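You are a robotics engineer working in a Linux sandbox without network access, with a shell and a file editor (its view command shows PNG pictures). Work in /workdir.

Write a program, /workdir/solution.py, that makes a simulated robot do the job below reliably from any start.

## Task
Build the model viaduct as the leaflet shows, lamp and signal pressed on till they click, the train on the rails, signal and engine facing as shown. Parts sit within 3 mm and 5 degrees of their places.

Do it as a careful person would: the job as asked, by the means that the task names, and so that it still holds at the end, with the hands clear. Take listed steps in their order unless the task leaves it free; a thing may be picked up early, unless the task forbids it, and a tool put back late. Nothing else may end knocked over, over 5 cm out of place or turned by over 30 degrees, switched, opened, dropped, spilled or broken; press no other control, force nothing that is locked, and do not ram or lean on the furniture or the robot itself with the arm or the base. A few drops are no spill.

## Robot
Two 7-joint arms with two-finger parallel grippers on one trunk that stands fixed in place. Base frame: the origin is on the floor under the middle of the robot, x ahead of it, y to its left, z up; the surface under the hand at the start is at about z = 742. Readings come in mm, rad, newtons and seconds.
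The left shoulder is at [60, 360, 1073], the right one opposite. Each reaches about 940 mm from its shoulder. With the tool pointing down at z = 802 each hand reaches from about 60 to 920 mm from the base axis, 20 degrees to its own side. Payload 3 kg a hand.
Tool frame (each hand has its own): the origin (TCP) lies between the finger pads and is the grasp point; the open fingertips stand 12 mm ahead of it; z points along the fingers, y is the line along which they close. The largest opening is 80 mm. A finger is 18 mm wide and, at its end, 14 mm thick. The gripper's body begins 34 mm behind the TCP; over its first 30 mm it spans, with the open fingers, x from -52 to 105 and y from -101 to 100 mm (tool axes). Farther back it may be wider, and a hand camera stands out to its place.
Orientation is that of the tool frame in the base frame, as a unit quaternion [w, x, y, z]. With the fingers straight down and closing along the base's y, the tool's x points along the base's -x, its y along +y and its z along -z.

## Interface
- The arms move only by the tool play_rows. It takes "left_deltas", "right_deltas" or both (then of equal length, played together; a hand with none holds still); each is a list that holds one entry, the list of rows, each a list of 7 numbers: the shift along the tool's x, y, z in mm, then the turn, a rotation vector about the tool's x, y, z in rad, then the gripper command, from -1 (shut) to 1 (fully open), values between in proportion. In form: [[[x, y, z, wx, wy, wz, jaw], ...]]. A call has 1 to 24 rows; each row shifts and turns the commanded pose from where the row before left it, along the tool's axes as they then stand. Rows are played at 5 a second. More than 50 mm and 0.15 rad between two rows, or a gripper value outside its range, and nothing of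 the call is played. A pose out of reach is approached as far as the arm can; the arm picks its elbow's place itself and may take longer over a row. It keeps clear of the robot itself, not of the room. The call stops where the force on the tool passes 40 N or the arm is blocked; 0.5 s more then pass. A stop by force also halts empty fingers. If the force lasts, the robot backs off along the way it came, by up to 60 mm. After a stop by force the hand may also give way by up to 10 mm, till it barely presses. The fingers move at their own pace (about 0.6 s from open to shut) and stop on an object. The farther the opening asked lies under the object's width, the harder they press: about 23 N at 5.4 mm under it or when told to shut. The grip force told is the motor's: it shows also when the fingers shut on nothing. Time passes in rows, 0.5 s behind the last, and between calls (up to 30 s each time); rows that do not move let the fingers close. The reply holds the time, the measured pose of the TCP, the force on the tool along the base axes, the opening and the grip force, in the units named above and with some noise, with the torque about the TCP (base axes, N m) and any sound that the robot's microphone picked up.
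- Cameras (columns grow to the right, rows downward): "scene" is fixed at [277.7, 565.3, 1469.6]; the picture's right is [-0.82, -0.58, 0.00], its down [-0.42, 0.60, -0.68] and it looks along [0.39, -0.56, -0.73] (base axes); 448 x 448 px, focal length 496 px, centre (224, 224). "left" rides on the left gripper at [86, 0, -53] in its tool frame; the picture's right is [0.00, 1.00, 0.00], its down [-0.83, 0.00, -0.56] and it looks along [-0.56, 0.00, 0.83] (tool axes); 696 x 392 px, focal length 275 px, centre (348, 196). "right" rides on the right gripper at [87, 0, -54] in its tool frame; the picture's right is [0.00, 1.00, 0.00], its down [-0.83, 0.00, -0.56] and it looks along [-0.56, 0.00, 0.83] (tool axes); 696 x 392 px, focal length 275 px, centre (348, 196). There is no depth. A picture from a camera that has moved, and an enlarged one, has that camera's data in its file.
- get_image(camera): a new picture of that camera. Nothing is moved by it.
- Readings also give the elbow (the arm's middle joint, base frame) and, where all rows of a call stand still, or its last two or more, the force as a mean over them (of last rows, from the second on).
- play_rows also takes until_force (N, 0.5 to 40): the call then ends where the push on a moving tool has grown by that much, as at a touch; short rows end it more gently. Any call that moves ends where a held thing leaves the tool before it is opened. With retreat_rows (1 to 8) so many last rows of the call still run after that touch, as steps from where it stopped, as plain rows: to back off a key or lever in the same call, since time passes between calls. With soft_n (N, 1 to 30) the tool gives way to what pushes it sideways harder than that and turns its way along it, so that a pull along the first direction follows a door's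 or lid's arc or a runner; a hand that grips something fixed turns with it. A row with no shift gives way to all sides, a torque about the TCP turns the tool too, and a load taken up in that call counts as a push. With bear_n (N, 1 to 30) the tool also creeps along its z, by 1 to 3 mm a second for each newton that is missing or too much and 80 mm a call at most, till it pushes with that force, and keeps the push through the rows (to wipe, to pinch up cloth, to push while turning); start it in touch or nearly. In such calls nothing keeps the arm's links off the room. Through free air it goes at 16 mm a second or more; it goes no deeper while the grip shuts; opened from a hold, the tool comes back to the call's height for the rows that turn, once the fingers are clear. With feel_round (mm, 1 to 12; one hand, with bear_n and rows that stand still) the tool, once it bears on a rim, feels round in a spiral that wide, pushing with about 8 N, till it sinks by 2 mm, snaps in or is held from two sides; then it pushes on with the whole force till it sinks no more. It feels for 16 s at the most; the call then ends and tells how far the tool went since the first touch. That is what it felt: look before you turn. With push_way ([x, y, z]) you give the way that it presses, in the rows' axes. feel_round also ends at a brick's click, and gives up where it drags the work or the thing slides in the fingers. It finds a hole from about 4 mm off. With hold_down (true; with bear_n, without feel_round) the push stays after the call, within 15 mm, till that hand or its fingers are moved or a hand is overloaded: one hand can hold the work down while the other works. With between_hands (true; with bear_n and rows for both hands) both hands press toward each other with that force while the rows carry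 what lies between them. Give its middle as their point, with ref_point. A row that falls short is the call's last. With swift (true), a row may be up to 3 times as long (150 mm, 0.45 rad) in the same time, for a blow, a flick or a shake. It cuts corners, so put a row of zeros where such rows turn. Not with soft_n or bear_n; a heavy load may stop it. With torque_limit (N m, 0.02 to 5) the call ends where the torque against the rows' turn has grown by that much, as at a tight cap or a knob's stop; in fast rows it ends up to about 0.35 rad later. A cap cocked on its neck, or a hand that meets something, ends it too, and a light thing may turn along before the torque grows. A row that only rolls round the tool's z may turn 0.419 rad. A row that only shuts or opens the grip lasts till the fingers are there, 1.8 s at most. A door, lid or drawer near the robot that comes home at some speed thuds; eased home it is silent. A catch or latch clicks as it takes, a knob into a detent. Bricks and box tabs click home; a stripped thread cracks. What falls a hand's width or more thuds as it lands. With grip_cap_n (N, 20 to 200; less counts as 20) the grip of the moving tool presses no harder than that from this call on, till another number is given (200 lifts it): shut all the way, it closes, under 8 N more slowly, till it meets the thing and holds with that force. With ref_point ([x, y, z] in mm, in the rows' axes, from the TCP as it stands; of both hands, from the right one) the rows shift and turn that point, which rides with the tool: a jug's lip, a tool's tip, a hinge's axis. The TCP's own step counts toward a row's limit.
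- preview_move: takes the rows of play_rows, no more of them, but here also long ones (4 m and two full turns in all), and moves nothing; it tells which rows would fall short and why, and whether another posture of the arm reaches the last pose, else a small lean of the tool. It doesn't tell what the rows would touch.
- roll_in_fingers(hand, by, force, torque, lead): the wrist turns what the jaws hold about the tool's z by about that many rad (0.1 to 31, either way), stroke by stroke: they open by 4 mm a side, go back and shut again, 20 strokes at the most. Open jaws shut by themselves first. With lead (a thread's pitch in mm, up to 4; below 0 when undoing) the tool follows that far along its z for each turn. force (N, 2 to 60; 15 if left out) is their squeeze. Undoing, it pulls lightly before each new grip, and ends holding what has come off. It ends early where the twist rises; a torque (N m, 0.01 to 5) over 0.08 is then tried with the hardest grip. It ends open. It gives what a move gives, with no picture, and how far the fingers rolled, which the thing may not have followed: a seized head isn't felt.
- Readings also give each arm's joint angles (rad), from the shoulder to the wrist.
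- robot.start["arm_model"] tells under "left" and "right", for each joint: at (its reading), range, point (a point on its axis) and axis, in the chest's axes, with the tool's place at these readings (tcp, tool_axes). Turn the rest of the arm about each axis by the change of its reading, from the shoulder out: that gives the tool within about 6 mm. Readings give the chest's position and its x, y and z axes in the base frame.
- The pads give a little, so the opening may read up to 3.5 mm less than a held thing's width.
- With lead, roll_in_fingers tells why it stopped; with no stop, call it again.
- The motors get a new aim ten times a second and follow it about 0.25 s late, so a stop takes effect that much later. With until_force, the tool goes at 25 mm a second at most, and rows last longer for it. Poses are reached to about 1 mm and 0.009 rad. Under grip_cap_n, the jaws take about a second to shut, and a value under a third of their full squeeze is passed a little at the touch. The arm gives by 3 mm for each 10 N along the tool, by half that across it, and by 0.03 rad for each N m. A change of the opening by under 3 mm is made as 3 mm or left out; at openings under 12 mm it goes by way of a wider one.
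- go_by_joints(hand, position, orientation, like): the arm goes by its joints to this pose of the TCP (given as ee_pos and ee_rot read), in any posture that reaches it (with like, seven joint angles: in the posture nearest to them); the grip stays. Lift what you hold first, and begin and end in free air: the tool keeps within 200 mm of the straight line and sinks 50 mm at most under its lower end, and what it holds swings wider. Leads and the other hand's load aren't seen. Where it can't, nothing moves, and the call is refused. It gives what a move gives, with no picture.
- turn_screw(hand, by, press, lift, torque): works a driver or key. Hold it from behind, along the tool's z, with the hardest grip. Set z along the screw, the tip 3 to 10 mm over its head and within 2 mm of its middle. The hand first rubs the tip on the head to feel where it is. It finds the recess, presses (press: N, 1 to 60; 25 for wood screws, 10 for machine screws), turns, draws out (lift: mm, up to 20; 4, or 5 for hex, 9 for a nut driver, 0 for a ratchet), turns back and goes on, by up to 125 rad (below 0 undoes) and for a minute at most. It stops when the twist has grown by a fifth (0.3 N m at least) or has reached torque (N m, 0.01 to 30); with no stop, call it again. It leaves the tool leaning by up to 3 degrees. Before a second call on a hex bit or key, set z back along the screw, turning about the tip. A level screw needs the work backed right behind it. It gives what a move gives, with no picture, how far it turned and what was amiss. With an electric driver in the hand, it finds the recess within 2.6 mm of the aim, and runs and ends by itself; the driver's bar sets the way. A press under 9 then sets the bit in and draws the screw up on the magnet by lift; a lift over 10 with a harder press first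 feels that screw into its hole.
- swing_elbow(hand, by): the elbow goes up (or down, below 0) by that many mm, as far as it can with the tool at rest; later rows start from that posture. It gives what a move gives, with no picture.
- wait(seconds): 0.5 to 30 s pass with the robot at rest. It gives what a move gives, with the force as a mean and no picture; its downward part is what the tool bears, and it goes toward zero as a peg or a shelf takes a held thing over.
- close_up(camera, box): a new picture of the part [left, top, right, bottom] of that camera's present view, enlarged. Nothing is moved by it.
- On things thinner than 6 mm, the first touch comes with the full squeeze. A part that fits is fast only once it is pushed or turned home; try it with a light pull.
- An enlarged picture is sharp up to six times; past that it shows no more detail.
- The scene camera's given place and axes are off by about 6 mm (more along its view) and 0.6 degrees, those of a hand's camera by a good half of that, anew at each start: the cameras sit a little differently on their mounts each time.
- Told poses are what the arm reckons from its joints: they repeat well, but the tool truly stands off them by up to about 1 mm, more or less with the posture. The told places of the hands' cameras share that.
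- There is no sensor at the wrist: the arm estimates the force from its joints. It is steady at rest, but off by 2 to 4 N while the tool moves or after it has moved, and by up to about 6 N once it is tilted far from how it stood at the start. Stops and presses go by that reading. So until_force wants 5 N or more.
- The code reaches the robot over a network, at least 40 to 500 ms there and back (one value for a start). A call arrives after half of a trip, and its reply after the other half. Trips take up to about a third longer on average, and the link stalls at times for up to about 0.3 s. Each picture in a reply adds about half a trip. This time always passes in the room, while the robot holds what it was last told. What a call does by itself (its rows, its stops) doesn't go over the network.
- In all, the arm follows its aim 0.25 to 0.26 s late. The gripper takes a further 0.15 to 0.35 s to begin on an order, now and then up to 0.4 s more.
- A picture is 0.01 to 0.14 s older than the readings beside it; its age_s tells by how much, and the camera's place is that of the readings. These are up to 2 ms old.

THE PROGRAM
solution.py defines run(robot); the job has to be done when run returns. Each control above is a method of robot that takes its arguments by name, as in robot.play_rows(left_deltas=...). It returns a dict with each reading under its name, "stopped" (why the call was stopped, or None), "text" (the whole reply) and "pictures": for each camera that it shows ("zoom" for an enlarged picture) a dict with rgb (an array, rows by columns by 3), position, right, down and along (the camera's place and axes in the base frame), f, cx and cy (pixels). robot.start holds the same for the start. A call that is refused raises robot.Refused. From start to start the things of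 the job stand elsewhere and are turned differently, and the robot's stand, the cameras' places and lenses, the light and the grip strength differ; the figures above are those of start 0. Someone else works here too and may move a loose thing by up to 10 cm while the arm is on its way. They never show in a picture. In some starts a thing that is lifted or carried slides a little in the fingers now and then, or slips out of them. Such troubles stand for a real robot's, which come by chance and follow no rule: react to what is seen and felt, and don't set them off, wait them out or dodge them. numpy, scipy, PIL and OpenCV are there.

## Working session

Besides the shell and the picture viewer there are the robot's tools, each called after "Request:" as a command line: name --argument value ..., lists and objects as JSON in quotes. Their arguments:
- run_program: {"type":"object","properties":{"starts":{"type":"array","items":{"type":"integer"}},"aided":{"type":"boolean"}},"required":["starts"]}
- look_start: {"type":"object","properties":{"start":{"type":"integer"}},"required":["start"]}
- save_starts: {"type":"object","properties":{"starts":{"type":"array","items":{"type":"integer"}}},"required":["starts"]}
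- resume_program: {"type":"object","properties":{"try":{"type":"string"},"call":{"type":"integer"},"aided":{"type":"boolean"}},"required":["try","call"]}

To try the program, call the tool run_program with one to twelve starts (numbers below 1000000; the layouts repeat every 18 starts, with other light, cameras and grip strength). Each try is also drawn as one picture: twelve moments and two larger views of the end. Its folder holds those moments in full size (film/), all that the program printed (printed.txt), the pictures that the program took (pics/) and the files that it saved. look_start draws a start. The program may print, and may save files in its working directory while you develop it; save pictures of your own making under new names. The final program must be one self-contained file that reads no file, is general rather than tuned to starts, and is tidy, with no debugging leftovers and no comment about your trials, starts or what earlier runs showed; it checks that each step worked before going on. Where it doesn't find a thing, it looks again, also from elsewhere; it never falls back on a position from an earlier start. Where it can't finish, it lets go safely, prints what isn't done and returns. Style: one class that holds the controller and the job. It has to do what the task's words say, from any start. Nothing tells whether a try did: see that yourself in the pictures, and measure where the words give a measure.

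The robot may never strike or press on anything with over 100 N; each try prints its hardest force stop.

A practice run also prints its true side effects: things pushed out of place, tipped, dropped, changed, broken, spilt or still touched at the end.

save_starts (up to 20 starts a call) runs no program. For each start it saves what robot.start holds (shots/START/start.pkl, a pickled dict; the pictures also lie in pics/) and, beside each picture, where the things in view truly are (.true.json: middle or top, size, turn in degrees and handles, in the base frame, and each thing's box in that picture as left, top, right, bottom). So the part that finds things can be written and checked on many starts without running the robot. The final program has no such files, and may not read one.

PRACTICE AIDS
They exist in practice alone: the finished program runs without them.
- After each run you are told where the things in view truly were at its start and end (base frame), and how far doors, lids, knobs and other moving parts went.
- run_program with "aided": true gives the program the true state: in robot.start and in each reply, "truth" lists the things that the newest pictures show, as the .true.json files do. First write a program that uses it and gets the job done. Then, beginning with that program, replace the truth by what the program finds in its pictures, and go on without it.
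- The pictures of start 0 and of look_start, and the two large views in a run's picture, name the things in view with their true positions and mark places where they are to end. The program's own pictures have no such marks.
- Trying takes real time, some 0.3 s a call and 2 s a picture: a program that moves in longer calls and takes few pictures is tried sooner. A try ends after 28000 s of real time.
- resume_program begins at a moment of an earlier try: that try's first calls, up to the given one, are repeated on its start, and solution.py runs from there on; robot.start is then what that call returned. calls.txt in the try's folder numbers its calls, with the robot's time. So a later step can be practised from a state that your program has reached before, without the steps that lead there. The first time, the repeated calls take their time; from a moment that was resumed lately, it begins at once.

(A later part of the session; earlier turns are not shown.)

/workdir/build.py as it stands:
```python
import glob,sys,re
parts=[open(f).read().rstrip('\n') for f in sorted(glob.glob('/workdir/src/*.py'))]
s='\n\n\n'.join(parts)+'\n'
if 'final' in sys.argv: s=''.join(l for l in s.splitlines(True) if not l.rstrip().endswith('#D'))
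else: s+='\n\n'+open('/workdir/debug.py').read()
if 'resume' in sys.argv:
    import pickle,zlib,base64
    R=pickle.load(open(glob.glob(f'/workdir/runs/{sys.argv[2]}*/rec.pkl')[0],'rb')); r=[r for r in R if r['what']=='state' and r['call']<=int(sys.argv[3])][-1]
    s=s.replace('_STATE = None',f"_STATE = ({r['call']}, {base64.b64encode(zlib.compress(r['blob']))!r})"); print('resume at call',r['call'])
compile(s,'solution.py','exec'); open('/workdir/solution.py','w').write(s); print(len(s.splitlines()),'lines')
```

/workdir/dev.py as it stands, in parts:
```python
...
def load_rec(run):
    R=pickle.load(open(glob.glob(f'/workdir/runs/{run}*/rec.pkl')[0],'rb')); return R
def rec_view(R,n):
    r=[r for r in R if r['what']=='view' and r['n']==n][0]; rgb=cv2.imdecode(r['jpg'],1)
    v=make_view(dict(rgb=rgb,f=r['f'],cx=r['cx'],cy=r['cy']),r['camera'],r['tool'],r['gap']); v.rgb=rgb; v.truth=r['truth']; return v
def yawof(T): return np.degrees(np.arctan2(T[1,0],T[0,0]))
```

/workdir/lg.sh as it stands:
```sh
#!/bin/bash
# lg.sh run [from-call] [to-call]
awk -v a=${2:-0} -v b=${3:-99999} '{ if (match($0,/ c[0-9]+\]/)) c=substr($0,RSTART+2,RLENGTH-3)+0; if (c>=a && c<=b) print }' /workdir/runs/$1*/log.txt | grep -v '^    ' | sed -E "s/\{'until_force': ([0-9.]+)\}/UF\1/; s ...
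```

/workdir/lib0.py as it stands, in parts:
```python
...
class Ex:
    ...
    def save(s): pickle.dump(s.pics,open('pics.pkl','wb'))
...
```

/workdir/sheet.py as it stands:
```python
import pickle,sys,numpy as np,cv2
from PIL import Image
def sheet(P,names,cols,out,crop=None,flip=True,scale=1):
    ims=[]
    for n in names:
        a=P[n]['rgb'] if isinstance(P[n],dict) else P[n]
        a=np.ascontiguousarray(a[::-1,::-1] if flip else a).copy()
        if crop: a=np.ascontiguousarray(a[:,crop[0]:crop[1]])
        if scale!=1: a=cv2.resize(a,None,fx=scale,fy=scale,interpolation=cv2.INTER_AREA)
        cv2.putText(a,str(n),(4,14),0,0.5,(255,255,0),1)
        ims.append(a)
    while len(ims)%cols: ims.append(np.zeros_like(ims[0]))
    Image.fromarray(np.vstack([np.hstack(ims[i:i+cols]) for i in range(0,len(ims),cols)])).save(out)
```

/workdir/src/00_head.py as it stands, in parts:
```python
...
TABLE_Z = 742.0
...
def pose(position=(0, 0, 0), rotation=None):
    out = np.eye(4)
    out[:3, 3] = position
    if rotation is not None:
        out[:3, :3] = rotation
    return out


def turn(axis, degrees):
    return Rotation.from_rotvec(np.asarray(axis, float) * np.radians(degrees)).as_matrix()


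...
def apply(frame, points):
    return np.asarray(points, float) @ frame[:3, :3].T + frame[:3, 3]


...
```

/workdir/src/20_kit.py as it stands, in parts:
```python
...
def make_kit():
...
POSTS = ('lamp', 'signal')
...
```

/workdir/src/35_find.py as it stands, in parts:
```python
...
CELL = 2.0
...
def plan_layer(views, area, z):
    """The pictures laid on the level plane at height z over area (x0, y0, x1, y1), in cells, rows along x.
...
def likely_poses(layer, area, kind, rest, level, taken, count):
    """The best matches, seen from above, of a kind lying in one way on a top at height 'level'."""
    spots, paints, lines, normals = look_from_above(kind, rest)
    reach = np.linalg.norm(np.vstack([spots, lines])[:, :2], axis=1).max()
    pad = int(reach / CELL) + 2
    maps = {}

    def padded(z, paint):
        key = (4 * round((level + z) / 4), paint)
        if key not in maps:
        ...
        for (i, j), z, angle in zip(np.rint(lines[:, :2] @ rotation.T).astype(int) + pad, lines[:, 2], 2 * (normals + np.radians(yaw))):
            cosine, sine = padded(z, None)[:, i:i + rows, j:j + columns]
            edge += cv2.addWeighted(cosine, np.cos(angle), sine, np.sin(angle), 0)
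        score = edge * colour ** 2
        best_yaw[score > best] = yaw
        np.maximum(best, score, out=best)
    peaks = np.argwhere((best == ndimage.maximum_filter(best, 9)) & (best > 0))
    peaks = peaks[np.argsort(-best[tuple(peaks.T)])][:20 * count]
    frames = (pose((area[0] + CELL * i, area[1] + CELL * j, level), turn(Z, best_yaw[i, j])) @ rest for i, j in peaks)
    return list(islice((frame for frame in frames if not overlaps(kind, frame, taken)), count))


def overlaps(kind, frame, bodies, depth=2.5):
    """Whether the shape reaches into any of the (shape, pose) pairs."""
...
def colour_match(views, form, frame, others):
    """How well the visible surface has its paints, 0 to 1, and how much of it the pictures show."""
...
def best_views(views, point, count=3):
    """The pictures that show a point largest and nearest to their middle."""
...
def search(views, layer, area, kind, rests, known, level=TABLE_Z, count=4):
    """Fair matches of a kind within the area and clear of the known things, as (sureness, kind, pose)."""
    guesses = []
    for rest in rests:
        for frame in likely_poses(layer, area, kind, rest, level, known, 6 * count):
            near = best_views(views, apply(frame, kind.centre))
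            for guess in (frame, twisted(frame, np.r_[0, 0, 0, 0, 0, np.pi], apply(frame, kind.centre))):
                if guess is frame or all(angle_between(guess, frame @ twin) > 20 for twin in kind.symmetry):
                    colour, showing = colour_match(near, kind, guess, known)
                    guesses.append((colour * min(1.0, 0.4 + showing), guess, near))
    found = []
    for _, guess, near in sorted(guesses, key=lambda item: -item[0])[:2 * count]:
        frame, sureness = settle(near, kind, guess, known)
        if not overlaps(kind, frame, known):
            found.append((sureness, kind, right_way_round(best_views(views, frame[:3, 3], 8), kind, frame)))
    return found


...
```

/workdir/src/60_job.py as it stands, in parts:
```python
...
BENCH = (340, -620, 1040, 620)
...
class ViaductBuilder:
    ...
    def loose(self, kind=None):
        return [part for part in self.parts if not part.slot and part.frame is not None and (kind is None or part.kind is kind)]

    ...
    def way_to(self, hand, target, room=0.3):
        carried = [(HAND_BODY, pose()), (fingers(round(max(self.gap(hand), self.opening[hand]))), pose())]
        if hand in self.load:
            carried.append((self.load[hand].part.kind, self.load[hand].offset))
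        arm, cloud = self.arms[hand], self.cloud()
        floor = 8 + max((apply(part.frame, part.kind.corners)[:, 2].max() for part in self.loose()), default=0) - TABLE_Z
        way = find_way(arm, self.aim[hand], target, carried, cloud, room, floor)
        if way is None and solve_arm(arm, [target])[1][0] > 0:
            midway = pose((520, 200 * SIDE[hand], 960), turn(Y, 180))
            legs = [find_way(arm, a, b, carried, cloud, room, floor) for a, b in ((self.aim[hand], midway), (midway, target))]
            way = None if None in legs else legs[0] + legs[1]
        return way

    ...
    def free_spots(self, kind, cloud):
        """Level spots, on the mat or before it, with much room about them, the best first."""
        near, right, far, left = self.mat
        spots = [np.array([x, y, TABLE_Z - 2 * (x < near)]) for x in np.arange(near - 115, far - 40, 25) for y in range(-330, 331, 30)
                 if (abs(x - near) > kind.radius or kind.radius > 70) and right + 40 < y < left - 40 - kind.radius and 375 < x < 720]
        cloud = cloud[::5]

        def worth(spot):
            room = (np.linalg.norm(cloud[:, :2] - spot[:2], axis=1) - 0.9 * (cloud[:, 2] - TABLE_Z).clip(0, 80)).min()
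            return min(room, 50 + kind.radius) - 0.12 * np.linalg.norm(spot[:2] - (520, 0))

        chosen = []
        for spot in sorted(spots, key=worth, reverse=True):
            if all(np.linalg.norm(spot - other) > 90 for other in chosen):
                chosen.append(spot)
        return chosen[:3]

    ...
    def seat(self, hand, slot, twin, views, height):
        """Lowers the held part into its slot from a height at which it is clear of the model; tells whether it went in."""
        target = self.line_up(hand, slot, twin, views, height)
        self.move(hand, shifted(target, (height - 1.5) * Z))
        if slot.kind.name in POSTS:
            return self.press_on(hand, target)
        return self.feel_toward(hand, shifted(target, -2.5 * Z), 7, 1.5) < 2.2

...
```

```bash
cd /workdir; W=150 ./lg.sh 012_start0 76 135; W=150 ./lg.sh 012_start2 0 | grep -E 'calib|PLAN|MISHAP' | head -20
```

```text
[c76] play r 13 t=176 [ 378.9 -479. 1060.9] err [-1.1 1. 0.9] 0.26 F [-0.3, 2.3, 0.0] gap 53.30 
[c77] play l 14 t=180 [743.6 176.6 878. ] err [0.9 1.9 0.5] 0.28 F [-1.1, -1.4, 1.0] gap 22.00 
[c78] loose v25 abutment 0.95 <743.7,169.6,742.2 yaw106.9 tilt0.3> d [-0.9 -0.1 -0.2] [-0.1 0. -0.2]
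[c79] play l 4 UF10 t=182 [742.2 174. 863.1] err [ 0.4 -0.7 0.9] 0.38 F [1.0, -0.6, 1.1] gap 22.00 
[c80] play l 10 UF7 t=185 [742.3 174.2 827.6] err [ 0.5 -0.5 0.4] 0.38 F [0.9, -1.5, 1.1] gap 22.00 
[c81] play l 1 t=186 [742.3 174.2 827.4] err [ 0.5 -0.5 0.2] 0.38 F [1.1, -1.7, 1.2] gap 13.00 
[c82] play l 5 t=188 [742.5 174.5 852.5] err [0.5 0. 0.2] 0.38 F [0.0, -1.3, -0.6] gap 13.00 
[c83] play l 14 t=191 [645.4 41.4 866.5] err [ 0.9 -0.5 0.3] 0.55 F [0.4, -0.3, 0.5] gap 13.00 
[c84] load v26 abutment 0.83 <644.7,35.7,781.4 yaw90.4 tilt0.5> d [-0.3 -0. -0.1] [-0.1 0.3 -0. ]
[c84] site v26 asm 1.00 <642.8,-15.3,742.0 yaw-90.1 tilt0.1> d [0. 0. 0.] [0. 0. 0.]
[c85] play l 6 t=193 [643.9 96.9 861.3] err [ 0.2 -0.2 1. ] 0.45 F [-0.4, -1.6, 0.0] gap 13.00 
[c86] play l 5 UF10 t=195 [643.6 96.8 848.3] err [-0.1 -0.3 0. ] 0.45 F [-1.2, -1.4, 0.6] gap 13.00 
[c87] load v27 abutment 0.79 <644.3,91.5,763.3 yaw90.3 tilt0.8> d [0.2 0. 0.2] [ 0. -0.7 -0.1]
[c87] site v27 asm 1.00 <642.7,-15.3,742.1 yaw-90.1 tilt0.1> d [-0. -0. 0.] [-0. 0. 0.]
[c87] miss 1.52
[c88] play l 1 UF10 t=196 [643.7 96.7 846.7] err [ 0. -0.6 0. ] 0.11 F [-1.1, -1.8, 0.7] gap 13.00 
[c89] play l 11 UF7 t=199 [644.4 96.8 837.5] err [ 0.7 -0.5 0. ] 0.11 F [-0.7, -0.8, 1.4] gap 13.00 STOP11
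[c90] play l 4 t=200 [644.2 97.1 848.4] err [ 0.5 -0.2 -0.1] 0.21 F [0.7, -1.6, -1.0] gap 13.00 
[c91] play l 2 UF10 t=201 [644.2 97. 848.2] err [ 0.3 -0.1 0. ] 0.11 F [0.7, -1.4, -0.7] gap 13.00 
[c92] load v28 abutment 0.77 <642.8,91.5,763.1 yaw89.9 tilt0.7> d [-0.2 0. -0.2] [ 0.1 0.6 -0. ]
[c92] site v28 asm 0.99 <642.6,-15.3,742.2 yaw-90.1 tilt0.1> d [-0. -0. 0.] [ 0. 0. -0.]
[c92] miss 0.94
[c93] play l 1 UF10 t=202 [642.8 97. 846.9] err [-0.3 -0.3 0.1] 0.23 F [0.3, -0.8, -0.3] gap 13.00 
[c94] play l 11 UF7 t=205 [643.1 97. 837.4] err [-0. -0.3 2.6] 0.20 F [-1.7, -1.5, 5.2] gap 13.00 
[c95] play l 4 t=206 [643. 97.2 846. ] err [-0.1 -0.1 0.2] 0.23 F [0.9, -2.1, -0.1] gap 13.00 
[c96] play l 2 UF10 t=207 [643.1 97.3 848.2] err [-0.6 0.2 -0.2] 0.19 F [0.6, -1.9, -0.1] gap 13.00 
[c97] load v29 abutment 0.81 <643.4,91.7,763.2 yaw89.9 tilt0.7> d [0.3 0. 0.2] [ 0. -0.7 0. ]
[c97] site v29 asm 1.00 <642.7,-15.3,742.0 yaw-90.1 tilt0.1> d [-0. 0. -0.] [ 0. -0. 0.]
[c97] miss 0.91
[c98] play l 1 UF10 t=208 [644.7 96.7 847. ] err [ 0.3 -0.3 0.3] 0.23 F [0.2, -3.2, -0.5] gap 13.00 
[c99] play l 11 UF7 t=211 [644.6 96.8 837.4] err [ 0.2 -0.2 2.7] 0.23 F [-0.5, -2.4, 4.6] gap 13.00 
[c100] play l 4 t=213 [644.6 96.7 846.3] err [ 0.2 -0.3 0.6] 0.23 F [1.2, -2.4, -1.1] gap 13.00 
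[c100] MISHAP the abutment does not go in
[c101] play l 7 t=215 [644.3 97. 891.4] err [-0.2 0.1 0.5] 0.20 F [0.9, -1.8, -1.0] gap 13.00 
[c102] play l 13 t=218 [ 527.2 -114.4 872.1] err [ 0.8 -0.3 0.1] 0.37 F [0.6, -1.4, 0.5] gap 13.00 
[c103] play l 24 UF6 t=223 [ 527.5 -115.2 827.5] err [ 1. -1.1 -0. ] 0.44 F [-1.1, -3.1, 1.4] gap 13.00 STOP18
[c104] play l 1 t=224 [ 527.5 -115.2 827.5] err [ 1. -1.1 -0. ] 0.35 F [-0.9, -3.0, 1.5] gap 22.00 
[c105] play l 7 t=226 [ 526.8 -114.9 873.2] err [-0.1 -0.3 0.7] 0.35 F [0.2, -1.4, 0.8] gap 22.00 
[c106] play l 17 t=230 [ 377.4 479.5 1058.8] err [-2.6 -0.5 -1.2] 0.43 F [-0.1, -2.3, -0.2] gap 22.00 
[c107] play r 11 t=233 [ 466.3 -120.8 1004.8] err [-1.7 0.8 -0.6] 0.51 F [-0.2, 0.5, 0.1] gap 53.30 
[c109] play r 14 t=236 [ 529.8 -137.2 1011.8] err [-0.6 -0.4 -0.4] 0.33 F [1.2, 1.8, 0.5] gap 53.30 
[c111] play r 14 t=240 [ 536.2 -121.3 1012.3] err [-0. -0.2 -0.3] 0.13 F [1.7, 0.7, 1.0] gap 53.30 
[c112] site v30 asm 0.91 <644.0,-15.1,742.4 yaw-89.9 tilt0.0> d [-0. -0. 0.] [-0. -0. -0.]
[c112] review hut 0.88 <586.9,182.9,741.9 yaw3.6 tilt1.0>
[c112] review track 0.62 <487.8,-277.1,743.1 yaw71.5 tilt0.2>
[c112] review parapet 0.83 <588.1,-253.5,742.2 yaw106.7 tilt0.9>
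[c112] review lamp 0.82 <733.7,-241.3,750.3 yaw-7.9 tilt94.3>
[c112] review wagon 0.45 <379.3,-239.7,741.8 yaw120.3 tilt1.0>
[c112] review engine 0.70 <751.7,-130.7,742.1 yaw-152.8 tilt1.0>
[c112] found abutment 0.76 <531.0,-120.8,742.8 yaw120.2 tilt0.3>
[c112] state
[c112] PLAN abutment left cost 0.10 w 13 lean 0 0 from <531.0,-120.8,742.8 yaw120.2 tilt0.3> to slot
[c113] play r 24 t=249 [ 431.2 -362. 1045.2] err [0. 0.5 0.8] 0.52 F [-0.5, 0.2, 0.8] gap 53.30 
[c114] play r 12 t=252 [ 379.8 -480.1 1061. ] err [-0.2 -0.1 1. ] 0.23 F [-0.5, 3.4, -0.2] gap 53.30 
[c115] play l 17 t=257 [ 530.5 -115.8 878.1] err [2.6 0.5 0.3] 0.34 F [0.7, -0.8, 1.7] gap 22.00 
[c116] loose v33 abutment 0.92 <529.3,-120.9,742.2 yaw120.2 tilt0.3> d [-1.7 -0.2 -0.6] [ 0. -0. 0.]
[c117] play l 5 UF10 t=259 [ 526.8 -115.4 862.1] err [ 0.6 1.1 -0.1] 0.34 F [1.0, 0.0, 1.8] gap 22.00 
[c118] play l 10 UF7 t=262 [ 526.2 -116.5 827.3] err [0. 0. 0.1] 0.41 F [1.2, -1.8, -0.6] gap 22.00 
[c119] play l 1 t=263 [ 526.2 -116.5 827.3] err [0. 0. 0.1] 0.41 F [1.2, -1.7, -0.5] gap 13.00 
[c120] play l 5 t=265 [ 526.6 -116.1 851.9] err [ 0.4 0.4 -0.3] 0.28 F [0.3, -1.7, -1.9] gap 13.00 
[c121] play l 15 t=268 [643.6 42.7 865.8] err [-0.3 0.3 -0.7] 0.52 F [0.2, -1.3, 0.3] gap 13.00 
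[c122] load v34 abutment 0.84 <644.1,37.6,781.2 yaw90.4 tilt0.6> d [-0.1 0.2 0.5] [ 0.2 -0.4 -0.1]
[c122] site v34 asm 1.00 <642.6,-15.4,742.0 yaw-90.1 tilt0.2> d [ 0. -0. -0.] [0. 0. 0.]
[c123] play l 6 t=270 [642.9 97.5 859.9] err [-0.7 0.5 0.3] 0.51 F [-0.6, -2.6, 0.7] gap 13.00 
[c124] play l 5 UF10 t=272 [643.2 96.6 846.8] err [-0.3 -0.5 -0.8] 0.55 F [-0.4, -2.3, -0.2] gap 13.00 
[c125] load v35 abutment 0.80 <642.3,90.9,761.9 yaw90.3 tilt0.5> d [ 0.2 -0. -0.3] [-0.1 0.1 -0. ]
[c125] site v35 asm 0.99 <642.4,-15.5,742.3 yaw-90.1 tilt0.2> d [-0. -0. 0.] [-0. 0. -0.]
[c125] miss 1.60
[c126] play l 1 UF10 t=273 [643.2 96.5 846.8] err [-0.3 -0.9 -0.6] 0.32 F [0.9, -2.2, 0.6] gap 13.00 
[c127] play l 11 UF7 t=276 [643.3 97.3 837.7] err [-0.2 -0.1 2.3] 0.32 F [-0.3, -1.6, 6.2] gap 13.00 
[c128] play l 4 t=277 [643.3 97.1 845.9] err [-0.2 -0.3 -0.5] 0.36 F [2.8, -1.3, -0.4] gap 13.00 
[c129] play l 2 UF10 t=278 [642.4 96.8 848. ] err [-0.7 -0.1 -0.2] 0.38 F [1.8, -0.7, -0.5] gap 13.00 
[c130] load v36 abutment 0.81 <642.7,91.2,762.9 yaw90.3 tilt0.1> d [ 0.1 -0.1 -0. ] [-0.1 -0.2 0. ]
[c130] site v36 asm 0.99 <642.6,-15.4,742.1 yaw-90.1 tilt0.1> d [-0. -0. 0.] [ 0. -0. -0.]
[c130] miss 0.94
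[c131] play l 1 UF10 t=279 [643.3 97.2 846.4] err [-0.5 -0.2 -0.4] 0.36 F [1.3, -1.0, 1.1] gap 13.00 
[c132] play l 11 UF7 t=282 [643.9 97.2 837.7] err [ 0.1 -0.2 2.9] 0.30 F [0.3, -0.6, 5.1] gap 13.00 
[c133] play l 4 t=284 [642.8 97.4 845.9] err [-1. 0. 0.1] 0.36 F [1.6, -1.1, -0.9] gap 13.00 
[c134] play l 2 UF10 t=284 [642.9 97.4 847.6] err [-0.4 0.3 -0.4] 0.38 F [0.0, -1.3, -0.5] gap 13.00 
[c135] load v37 abutment 0.79 <643.1,92.0,762.9 yaw90.2 tilt0.1> d [ 0.1 0. -0. ] [ 0. -0.1 0. ]
[c135] site v37 asm 1.00 <642.6,-15.4,742.2 yaw-90.1 tilt0.2> d [-0. -0. 0.] [-0. 0. -0.]
[c135] miss 0.67
[c22] calibrate left 3 6 [ 2.9 0.5 -0.8] 0.81 <742.6,-64.7,742.0 yaw-90.0 tilt0.0>
[c45] calibrate right 4 6 [ 3.7 -2.9 1.9] 0.86 <741.9,-64.9,742.0 yaw-90.1 tilt0.0>
[c45] PLAN engine right cost 10.84 w 53 lean 15 15 from <849.9,-194.1,741.8 yaw65.7 tilt0.0> to <452.0,0.0,740.0 yaw0.0 tilt0.0>
[c58] PLAN abutment left cost 0.11 w 13 lean 1 0 from <773.7,171.6,742.7 yaw5.2 tilt0.8> to slot
[c84] MISHAP the abutment does not go in
[c96] PLAN abutment left cost 0.10 w 13 lean 0 0 from <451.6,209.6,741.0 yaw30.7 tilt0.2> to slot
[c120] MISHAP the abutment does not go in
[c132] PLAN abutment left cost 0.11 w 13 lean 0 0 from <450.2,90.0,740.8 yaw150.0 tilt0.0> to slot
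[c157] MISHAP the abutment does not go in
[c171] PLAN abutment left cost 0.11 w 13 lean 0 0 from <476.1,-270.8,740.6 yaw-30.3 tilt0.2> to slot
[c197] MISHAP the abutment does not go in
[c212] PLAN abutment left cost 0.11 w 13 lean 0 0 from <475.3,-270.3,742.0 yaw-150.1 tilt0.3> to slot
[c239] MISHAP the abutment does not go in
[c253] PLAN abutment left cost 0.11 w 13 lean 0 0 from <476.8,-270.8,741.1 yaw-29.8 tilt0.3> to slot
[c279] MISHAP the abutment does not go in
[c291] PLAN abutment left cost 0.11 w 13 lean 0 0 from <450.7,91.2,740.9 yaw90.1 tilt0.1> to slot
[c315] MISHAP the abutment does not go in
[c330] PLAN abutment left cost 0.10 w 13 lean 0 0 from <474.8,-269.9,741.6 yaw-149.7 tilt0.2> to slot
[c357] MISHAP the abutment does not go in
```

```bash
cd /workdir; sed -i 's/return self.feel_toward(hand, shifted(target, -2.5 \* Z), 7, 1.5) < 2.2/return self.feel_toward(hand, shifted(target, -2.5 * Z), 7, 1.5) < 2.5 + 2/' src/60_job.py; python build.py; W=170 ./lg.sh 012_start3 0 | grep -vE 'site|review| UF10 |state' | awk '!/ play / || /UF|STOP/' | head -90
```

```text
1823 lines
[c3] bench 0.68 <668.5,-26.9,743.7 yaw-72.7 tilt0.9>
[c24] calibrate left 4 6 [-0.2 0.5 6.5] 0.77 <671.6,-27.6,742.0 yaw-72.7 tilt0.0>
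[c47] calibrate right 4 6 [2. 2.1 0.9] 0.53 <672.0,-27.1,742.0 yaw-72.7 tilt0.0>
[c47] found deck 0.88 <525.3,-90.4,742.6 yaw-89.1 tilt0.5>
[c47] found track 0.83 <472.6,-326.1,741.7 yaw129.3 tilt0.4>
[c47] found arch 0.74 <508.3,199.8,742.7 yaw88.0 tilt0.3>
[c47] found arch 0.73 <473.4,300.1,742.2 yaw112.9 tilt0.3>
[c47] found arch 0.66 <604.7,335.9,742.6 yaw-4.1 tilt0.3>
[c47] found lamp 0.84 <695.0,-321.8,749.9 yaw-127.5 tilt94.2>
[c47] found pier 0.77 <607.3,199.8,742.6 yaw-82.2 tilt0.4>
[c47] found pier 0.75 <681.0,209.8,743.0 yaw-40.4 tilt0.4>
[c47] found signal 0.62 <689.7,-349.0,750.8 yaw-15.2 tilt95.8>
[c47] found hut 0.62 <513.3,94.3,743.2 yaw157.5 tilt0.5>
[c47] found engine 0.62 <702.1,-244.4,742.4 yaw148.0 tilt0.6>
[c47] found abutment 0.61 <696.9,276.4,742.9 yaw67.8 tilt0.3>
[c47] found wagon 0.59 <760.6,-372.0,741.9 yaw114.9 tilt0.4>
[c47] found abutment 0.51 <608.7,271.9,742.8 yaw-107.8 tilt0.2>
[c47] found parapet 0.36 <462.4,-137.9,742.0 yaw-90.0 tilt0.1>
[c47] found parapet 0.36 <462.2,69.1,742.2 yaw-90.0 tilt0.0>
[c47] world [ 469. -395. 799. 365.] []
[c47] PLAN abutment left cost 0.11 w 13 lean 0 0 from <608.7,271.9,742.8 yaw-107.8 tilt0.2> to slot
[c53] loose v21 abutment 0.88 <608.3,271.7,743.1 yaw-107.6 tilt0.3> d [-0. -0.1 0.2] [-0.1 0.4 0.2]
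[c55] play l 10 UF7 t=139 [607. 266.4 828. ] err [-0.2 -0. -0.1] 0.37 F [0.5, -1.2, 0.7] gap 22.00 
[c60] load v22 abutment 0.77 <623.4,127.6,779.9 yaw106.8 tilt0.3> d [ 0.7 0.3 -0.7] [-0.1 0.3 0. ]
[c63] load v23 abutment 0.75 <639.0,74.4,763.5 yaw106.8 tilt0.4> d [-0.1 0.1 -0. ] [ 0.2 0.1 -0.1]
[c63] miss 0.86
[c65] play l 11 UF7 t=158 [638. 79.2 838.3] err [ 0.1 -0.3 2.5] 0.26 F [-1.7, 0.1, 4.0] gap 12.90 
[c68] load v24 abutment 0.75 <640.1,75.0,764.2 yaw107.4 tilt0.1> d [0. 0. 0.1] [ 0.1 -0.1 0.1]
[c68] miss 1.10
[c70] play l 11 UF7 t=165 [637.5 79.8 838. ] err [0. 0.3 0. ] 0.31 F [0.1, -0.6, 0.7] gap 12.90 STOP11
[c73] load v25 abutment 0.73 <639.0,73.9,763.4 yaw106.9 tilt0.5> d [-0.2 0. -0. ] [ 0. 0.1 -0. ]
[c73] miss 0.94
[c75] play l 11 UF7 t=172 [637.6 79. 838.2] err [-0.3 -0.6 0. ] 0.31 F [1.6, -0.6, -0.2] gap 12.90 STOP11
[c76] MISHAP the abutment does not go in
[c79] play l 24 UF6 t=186 [384.4 -29.1 826.1] err [-0.8 0.1 -0. ] 0.20 F [0.0, -0.7, -1.3] gap 12.90 STOP19
[c88] found abutment 0.62 <379.2,-27.8,740.8 yaw-0.1 tilt0.4>
[c118] found parapet 0.80 <587.8,-335.6,742.4 yaw-93.1 tilt0.7>
[c118] found parapet 0.76 <633.2,-286.4,742.6 yaw89.7 tilt0.8>
[c118] PLAN abutment left cost 0.11 w 13 lean 0 0 from <696.9,276.5,742.6 yaw67.9 tilt0.2> to slot
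[c122] loose v41 abutment 0.88 <697.8,276.3,742.8 yaw67.9 tilt0.3> d [0.7 0.1 0.2] [-0.3 -0.2 0. ]
[c124] play l 10 UF7 t=294 [699.3 280.7 828.3] err [-0.1 -0.8 0.5] 0.16 F [-0.1, -1.0, -1.0] gap 22.00 
[c128] load v42 abutment 0.77 <622.3,127.4,781.0 yaw106.7 tilt0.5> d [ 0.2 0.1 -0.3] [-0.1 0.3 0. ]
[c131] load v43 abutment 0.75 <639.0,75.2,763.3 yaw107.1 tilt0.2> d [-0.1 0.1 0.1] [ 0.1 -0. -0. ]
[c131] miss 0.92
[c133] play l 11 UF7 t=310 [638.1 79.4 838.1] err [-0.8 -0.3 2.5] 0.36 F [0.0, -1.2, 2.8] gap 12.90 
[c136] load v44 abutment 0.79 <640.3,75.0,763.7 yaw107.0 tilt0.6> d [0.4 0.1 0. ] [ 0.2 -0.6 -0.1]
[c136] miss 1.09
[c138] play l 11 UF7 t=317 [638.3 80.2 838.2] err [-0.2 0. 0. ] 0.23 F [0.8, 0.9, -1.1] gap 12.90 STOP11
[c141] load v45 abutment 0.77 <639.3,74.7,764.0 yaw107.0 tilt0.2> d [-0.1 -0. 0.2] [ 0.1 -0.2 0.1]
[c141] miss 0.81
[c143] play l 11 UF7 t=324 [638.6 80.2 838.3] err [-0.1 0. 0. ] 0.17 F [0.7, -1.6, 1.0] gap 12.90 STOP11
[c144] MISHAP the abutment does not go in
[c148] play l 24 UF6 t=342 [ 372.9 -183.6 826.4] err [-0.3 -0.7 -0. ] 0.28 F [0.5, -0.8, -0.6] gap 12.90 STOP18
[c158] found abutment 0.65 <378.7,-180.4,741.1 yaw-150.5 tilt0.1>
[c158] PLAN abutment left cost 0.11 w 13 lean 1 0 from <378.8,-27.6,740.7 yaw0.1 tilt0.5> to slot
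[c162] loose v49 abutment 0.79 <378.4,-28.4,740.6 yaw-0.2 tilt0.1> d [-0.3 -0.3 -0.1] [-0.6 0.1 -0.3]
[c164] play l 10 UF7 t=384 [385.1 -28.6 826.1] err [ 1.2 -0.3 0.6] 0.21 F [1.5, 0.0, -0.7] gap 22.00 
[c167] play l 24 t=390 [473.2 31.8 939.6] err [ 0. -0. -0.4] 0.25 F [0.8, 1.1, -1.8] gap 0.00 STOP11: the held thing left the tool; the comma heard: thud
[c167] MISHAP the abutment slipped out of the fingers
[c176] found hut 0.64 <506.2,106.4,743.0 yaw163.3 tilt0.2>
[c176] found abutment 0.43 <467.9,37.9,756.6 yaw81.0 tilt89.4>
[c176] PLAN abutment left cost 0.13 w 13 lean 1 0 from <377.8,-181.0,741.0 yaw-150.3 tilt0.5> to slot
[c179] loose v53 abutment 0.92 <377.8,-180.4,740.3 yaw-150.3 tilt0.2> d [-0.2 0.2 -0.7] [ 0.6 -0.3 -0.1]
[c181] play l 10 UF7 t=430 [ 372.4 -184.4 825.8] err [-0.8 -1. 0.5] 0.41 F [1.0, -1.8, -0.1] gap 22.00 
[c184] play l 24 t=435 [ 399.8 -149.5 910.6] err [-0. 0. 0.6] 0.26 F [0.5, -0.2, -1.3] gap 0.00 STOP9: the held thing left the tool; the comman heard: thud
[c184] MISHAP the abutment slipped out of the fingers
[c195] found abutment 0.58 <294.4,-200.3,755.0 yaw-67.2 tilt90.8>
[c195] PLAN abutment left cost 20.34 w 35.80 lean 14 15 from <294.4,-200.3,755.0 yaw-67.2 tilt90.8> to <332.0,-90.0,754.0 yaw0.0 tilt90.0>
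[c200] loose v57 abutment 0.74 <293.2,-200.1,755.4 yaw-63.5 tilt91.6> d [-1. 0.3 -0.2] [-0.7 -0.4 -0.2]
[c202] play l 10 UF7 t=510 [ 278.7 -175.8 761.1] err [-0.8 -0.7 0.6] 0.50 F [-0.8, -0.8, -0.8] gap 45.10 
[c208] load v58 abutment 0.57 <331.9,-89.2,778.2 yaw-33.5 tilt88.9> d [0.3 0.1 0.4] [-0.4 -1.1 -0.1]
[c210] play l 10 UF5 t=530 [359.9 -90.6 761.7] err [ 0. -0.5 0. ] 0.62 F [1.9, -2.6, -0.5] gap 36.00 STOP9
[c212] PLAN abutment right cost 9.08 w 44 lean 45 45 from <332.0,-90.5,755.1 yaw-108.4 tilt90.2> to slot
[c216] loose v59 abutment 0.66 <332.4,-90.3,754.1 yaw-91.4 tilt90.0> d [ 0.4 0.3 -0.9] [ 0.2 -0.2 0.2]
[c218] play r 10 UF7 t=548 [395. -88.5 763.2] err [1.3 1.7 1.3] 0.37 F [1.7, -1.2, -0.3] gap 52.80 
[c223] load v60 abutment 0.67 <588.4,58.9,780.3 yaw107.3 tilt2.1> d [-0.6 1.3 -0.8] [-1.1 -1.7 0.2]
[c226] load v61 abutment 0.72 <640.0,76.8,763.5 yaw107.5 tilt1.6> d [-0.1 0.3 0.3] [1.1 0.3 0. ]
[c226] miss 2.55
[c228] load v62 abutment 0.70 <641.1,75.1,763.4 yaw107.4 tilt0.3> d [-0. 0.1 -0. ] [-0.1 -0. -0.1]
[c228] miss 1.75
[c230] play r 11 UF7 t=568 [642.3 65.1 815.4] err [0.4 0.8 0. ] 0.51 F [-0.9, -0.3, -0.8] gap 43.80 STOP11
[c233] load v63 abutment 0.73 <640.3,74.5,762.6 yaw107.4 tilt0.4> d [ 0. -0. 0.] [0.1 0. 0. ]
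[c233] miss 1.06
[c235] play r 11 UF7 t=576 [642.2 65.7 815.5] err [-0.6 1.1 2.7] 0.54 F [1.2, -2.7, 2.5] gap 43.80 
[c238] load v64 abutment 0.70 <640.5,74.3,763.0 yaw107.4 tilt0.4> d [ 0. -0. -0.] [-0.1 -0. -0. ]
[c238] miss 1.15
[c240] play r 11 UF7 t=583 [642.4 64.5 815.5] err [-0.3 0. 0. ] 0.74 F [2.1, -1.3, -0.8] gap 43.80 STOP11
[c241] MISHAP the abutment does not go in
[c244] play r 20 UF6 t=597 [372.3 -76.7 763.6] err [ 0.8 -0.7 0. ] 0.25 F [-1.7, 0.7, 1.2] gap 43.80 STOP19
[c253] found abutment 0.62 <404.0,-130.3,756.5 yaw-60.2 tilt91.5>
```

```bash
cd /workdir; export OMP_NUM_THREADS=1; cat > t_det.py <<'E'
from dev import *
K=make_kit(); R=load_rec(sys.argv[1]); W=[r for r in R if r['what']=='world'][0]; n=R.index(W)
vs=[rec_view(R,r['n']) for r in R[:n] if r['what']=='view'][1:]
above=[v for v in vs if abs(v.f/vs[-1].f-1)<.01]
layer=cache(partial(plan_layer,above,BENCH)); name=sys.argv[2]; k=K[name]
known=[(K['base'],W['base'])]+[(K[a],T) for a,T in W['parts'] if T is not None and a in('deck','arch','track')]
rest=[r for r in k.rests if (r[2,2]>0.9)!=(name in POSTS)][0]
for T in likely_poses(layer,BENCH,k,rest,742,known,24):
    near=best_views(vs,apply(T,k.centre)); print(T[:2,3].round(),round(yawof(T)),np.round(colour_match(near,k,T,known),2))
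for s,_,T in search(vs,layer,BENCH,k,[rest],known,742,4): print(round(s,2),T[:3,3],yawof(T))
c,e,s=layer(760)
Image.fromarray((np.exp(c[::-1,::-1,0])*90).clip(0,255).astype(np.uint8)).resize((1240,700)).save('v/layer.png')
E
python t_det.py 012_start3 parapet
```

```text
[ 634. -286.] 90 [0.81 1.  ]
[ 588. -336.] 86 [0.8 1. ]
[552. -88.] -88 [0.82 0.93]
[ 552. -100.] -88 [0.65 0.94]
[ 552. -116.] -90 [0.64 0.92]
[ 552. -128.] -90 [0.65 0.91]
[498. -54.] 90 [0.37 1.  ]
[ 462. -496.] -90 [1. 1.]
[ 462. -538.] -90 [1. 1.]
[ 462. -520.] -90 [1. 1.]
[462. 112.] -90 [0.68 1.  ]
[462. 148.] -90 [0.69 1.  ]
[462.  72.] -90 [1. 1.]
[ 462. -432.] -90 [0.64 1.  ]
[ 462. -104.] -90 [1.01 1.  ]
[ 462. -126.] -90 [1. 1.]
[462. -76.] -90 [1.01 1.  ]
[ 462. -154.] -90 [1.01 1.  ]
[462. -44.] -90 [0.68 1.  ]
[462. -20.] -90 [0.68 1.  ]
[ 462. -460.] -90 [0.63 1.  ]
[524. 374.] 0 [0.29 1.  ]
[802. 280.] 90 [0.65 1.  ]
[ 802. -310.] 90 [0.56 1.  ]
0.34 [462.39 -79.7  741.98] -90.0131990329699
0.36 [ 462.38 -157.08  742.  ] -90.03804497057217
0.36 [ 462.39 -105.82  741.99] -90.02423542989997
0.36 [ 462.38 -124.44  742.  ] -90.00864076032714
0.36 [462.19  68.85 741.99] -89.99097951040623
0.29 [ 462.37 -496.32  742.  ] -90.00718603391364
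0.28 [ 462.35 -517.28  742.  ] -90.00252659951383
0.29 [ 462.36 -534.86  742.  ] -90.00456792395417
```

View /workdir/v/layer.png

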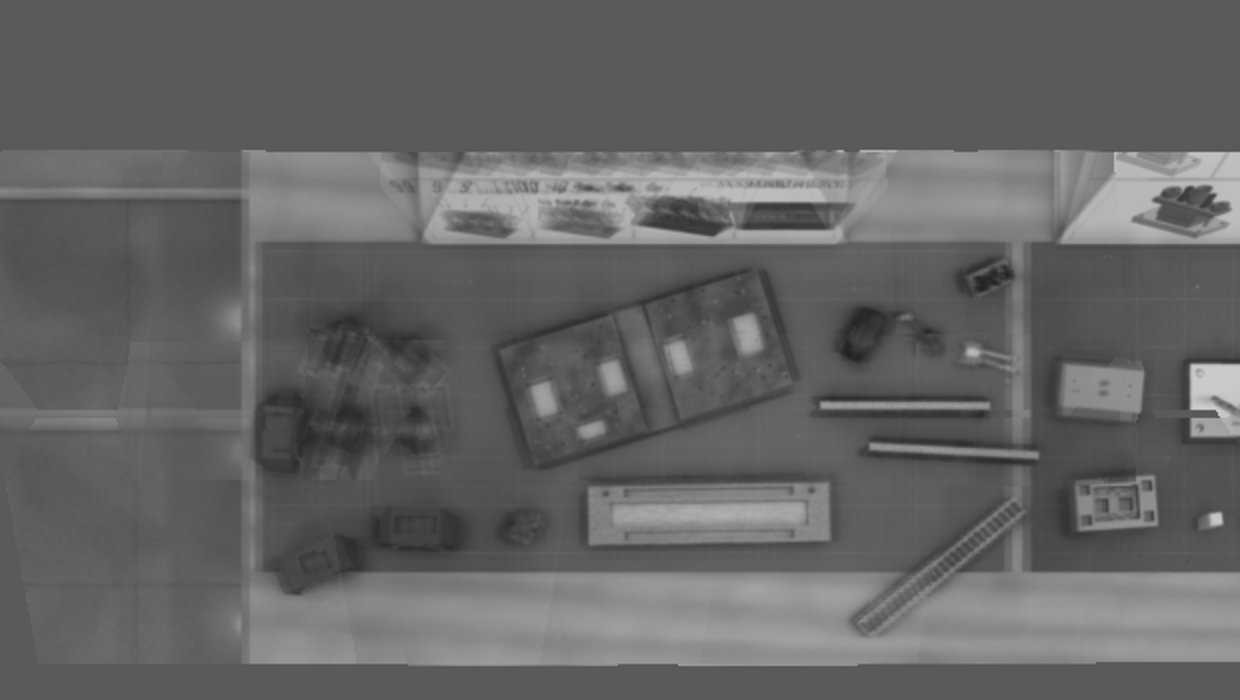

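```bash
cd /workdir; export OMP_NUM_THREADS=1; python - <<'E'
p='src/35_find.py'; s=open(p).read()
s=s.replace('''"""The best matches, seen from above, of a kind lying in one way on a top at height 'level'."""''','''"""The best matches (score, pose), seen from above, of a kind lying in one way on a top at height 'level'."""''')
s=s.replace('''    frames = (pose((area[0] + CELL * i, area[1] + CELL * j, level), turn(Z, best_yaw[i, j])) @ rest for i, j in peaks)
    return list(islice((frame for frame in frames if not overlaps(kind, frame, taken)), count))
''','''    matches = ((best[i, j] / len(lines) / len(spots) ** 2, pose((area[0] + CELL * i, area[1] + CELL * j, level), turn(Z, best_yaw[i, j])) @ rest)
               for i, j in peaks)
    return list(islice((match for match in matches if not overlaps(kind, match[1], taken)), count))
''')
s=s.replace("for frame in likely_poses(layer,","for score, frame in likely_poses(layer,")
s=s.replace("guesses.append((colour * min(1.0, 0.4 + showing), guess, near))","guesses.append((colour * min(1.0, 0.4 + showing) * score ** 0.5, guess, near))")
open(p,'w').write(s)
p='src/60_job.py'; s=open(p).read()
s=s.replace('''        floor = 8 + max((apply(part.frame, part.kind.corners)[:, 2].max() for part in self.loose()), default=0) - TABLE_Z
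''','''        floor = 0 if hand in self.load else 110
''')
s=s.replace("right + 40 < y < left - 40 - kind.radius","right + 40 < y < left - 70 - kind.radius")
open(p,'w').write(s)
s=open('t_det.py').read().replace("for T in likely_poses","for sc,T in likely_poses").replace("print(T[:2,3].round(),","print(round(sc,2),T[:2,3].round(),"); open('t_det.py','w').write(s)
E
python t_det.py 012_start3 parapet | tail -32 | awk 'NR<5||NR>24'; python - <<'E'
import sys; sys.path.insert(0,'/workdir')
from dev import *
R=load_rec('012_start3'); vs=[rec_view(R,n) for n in (54,55,56)]
c,e,s=plan_layer(vs,(0,-600,600,300),740)
Image.fromarray((np.exp(c[::-1,::-1,0])*90).clip(0,255).astype(np.uint8)).resize((900,600)).save('v/layer.png')
E
python build.py
```

```text
0.75 [ 634. -286.] 90 [0.81 1.  ]
0.68 [ 588. -336.] 86 [0.8 1. ]
0.36 [552. -88.] -88 [0.82 0.93]
0.35 [ 552. -100.] -88 [0.65 0.94]
0.77 [ 633.77 -286.61  741.78] 89.81238279388475
0.8 [ 587.84 -335.57  742.45] 86.95533892159426
0.29 [ 462.37 -496.32  742.  ] -90.00718603391364
0.28 [ 462.35 -517.28  742.  ] -90.00252659951383
0.29 [ 462.36 -534.86  742.  ] -90.00456792395417
0.36 [462.19  68.85 741.99] -89.99097951040623
0.34 [462.39 -79.7  741.98] -90.0131990329699
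0.36 [ 462.39 -105.82  741.99] -90.02423542989997
1824 lines
```

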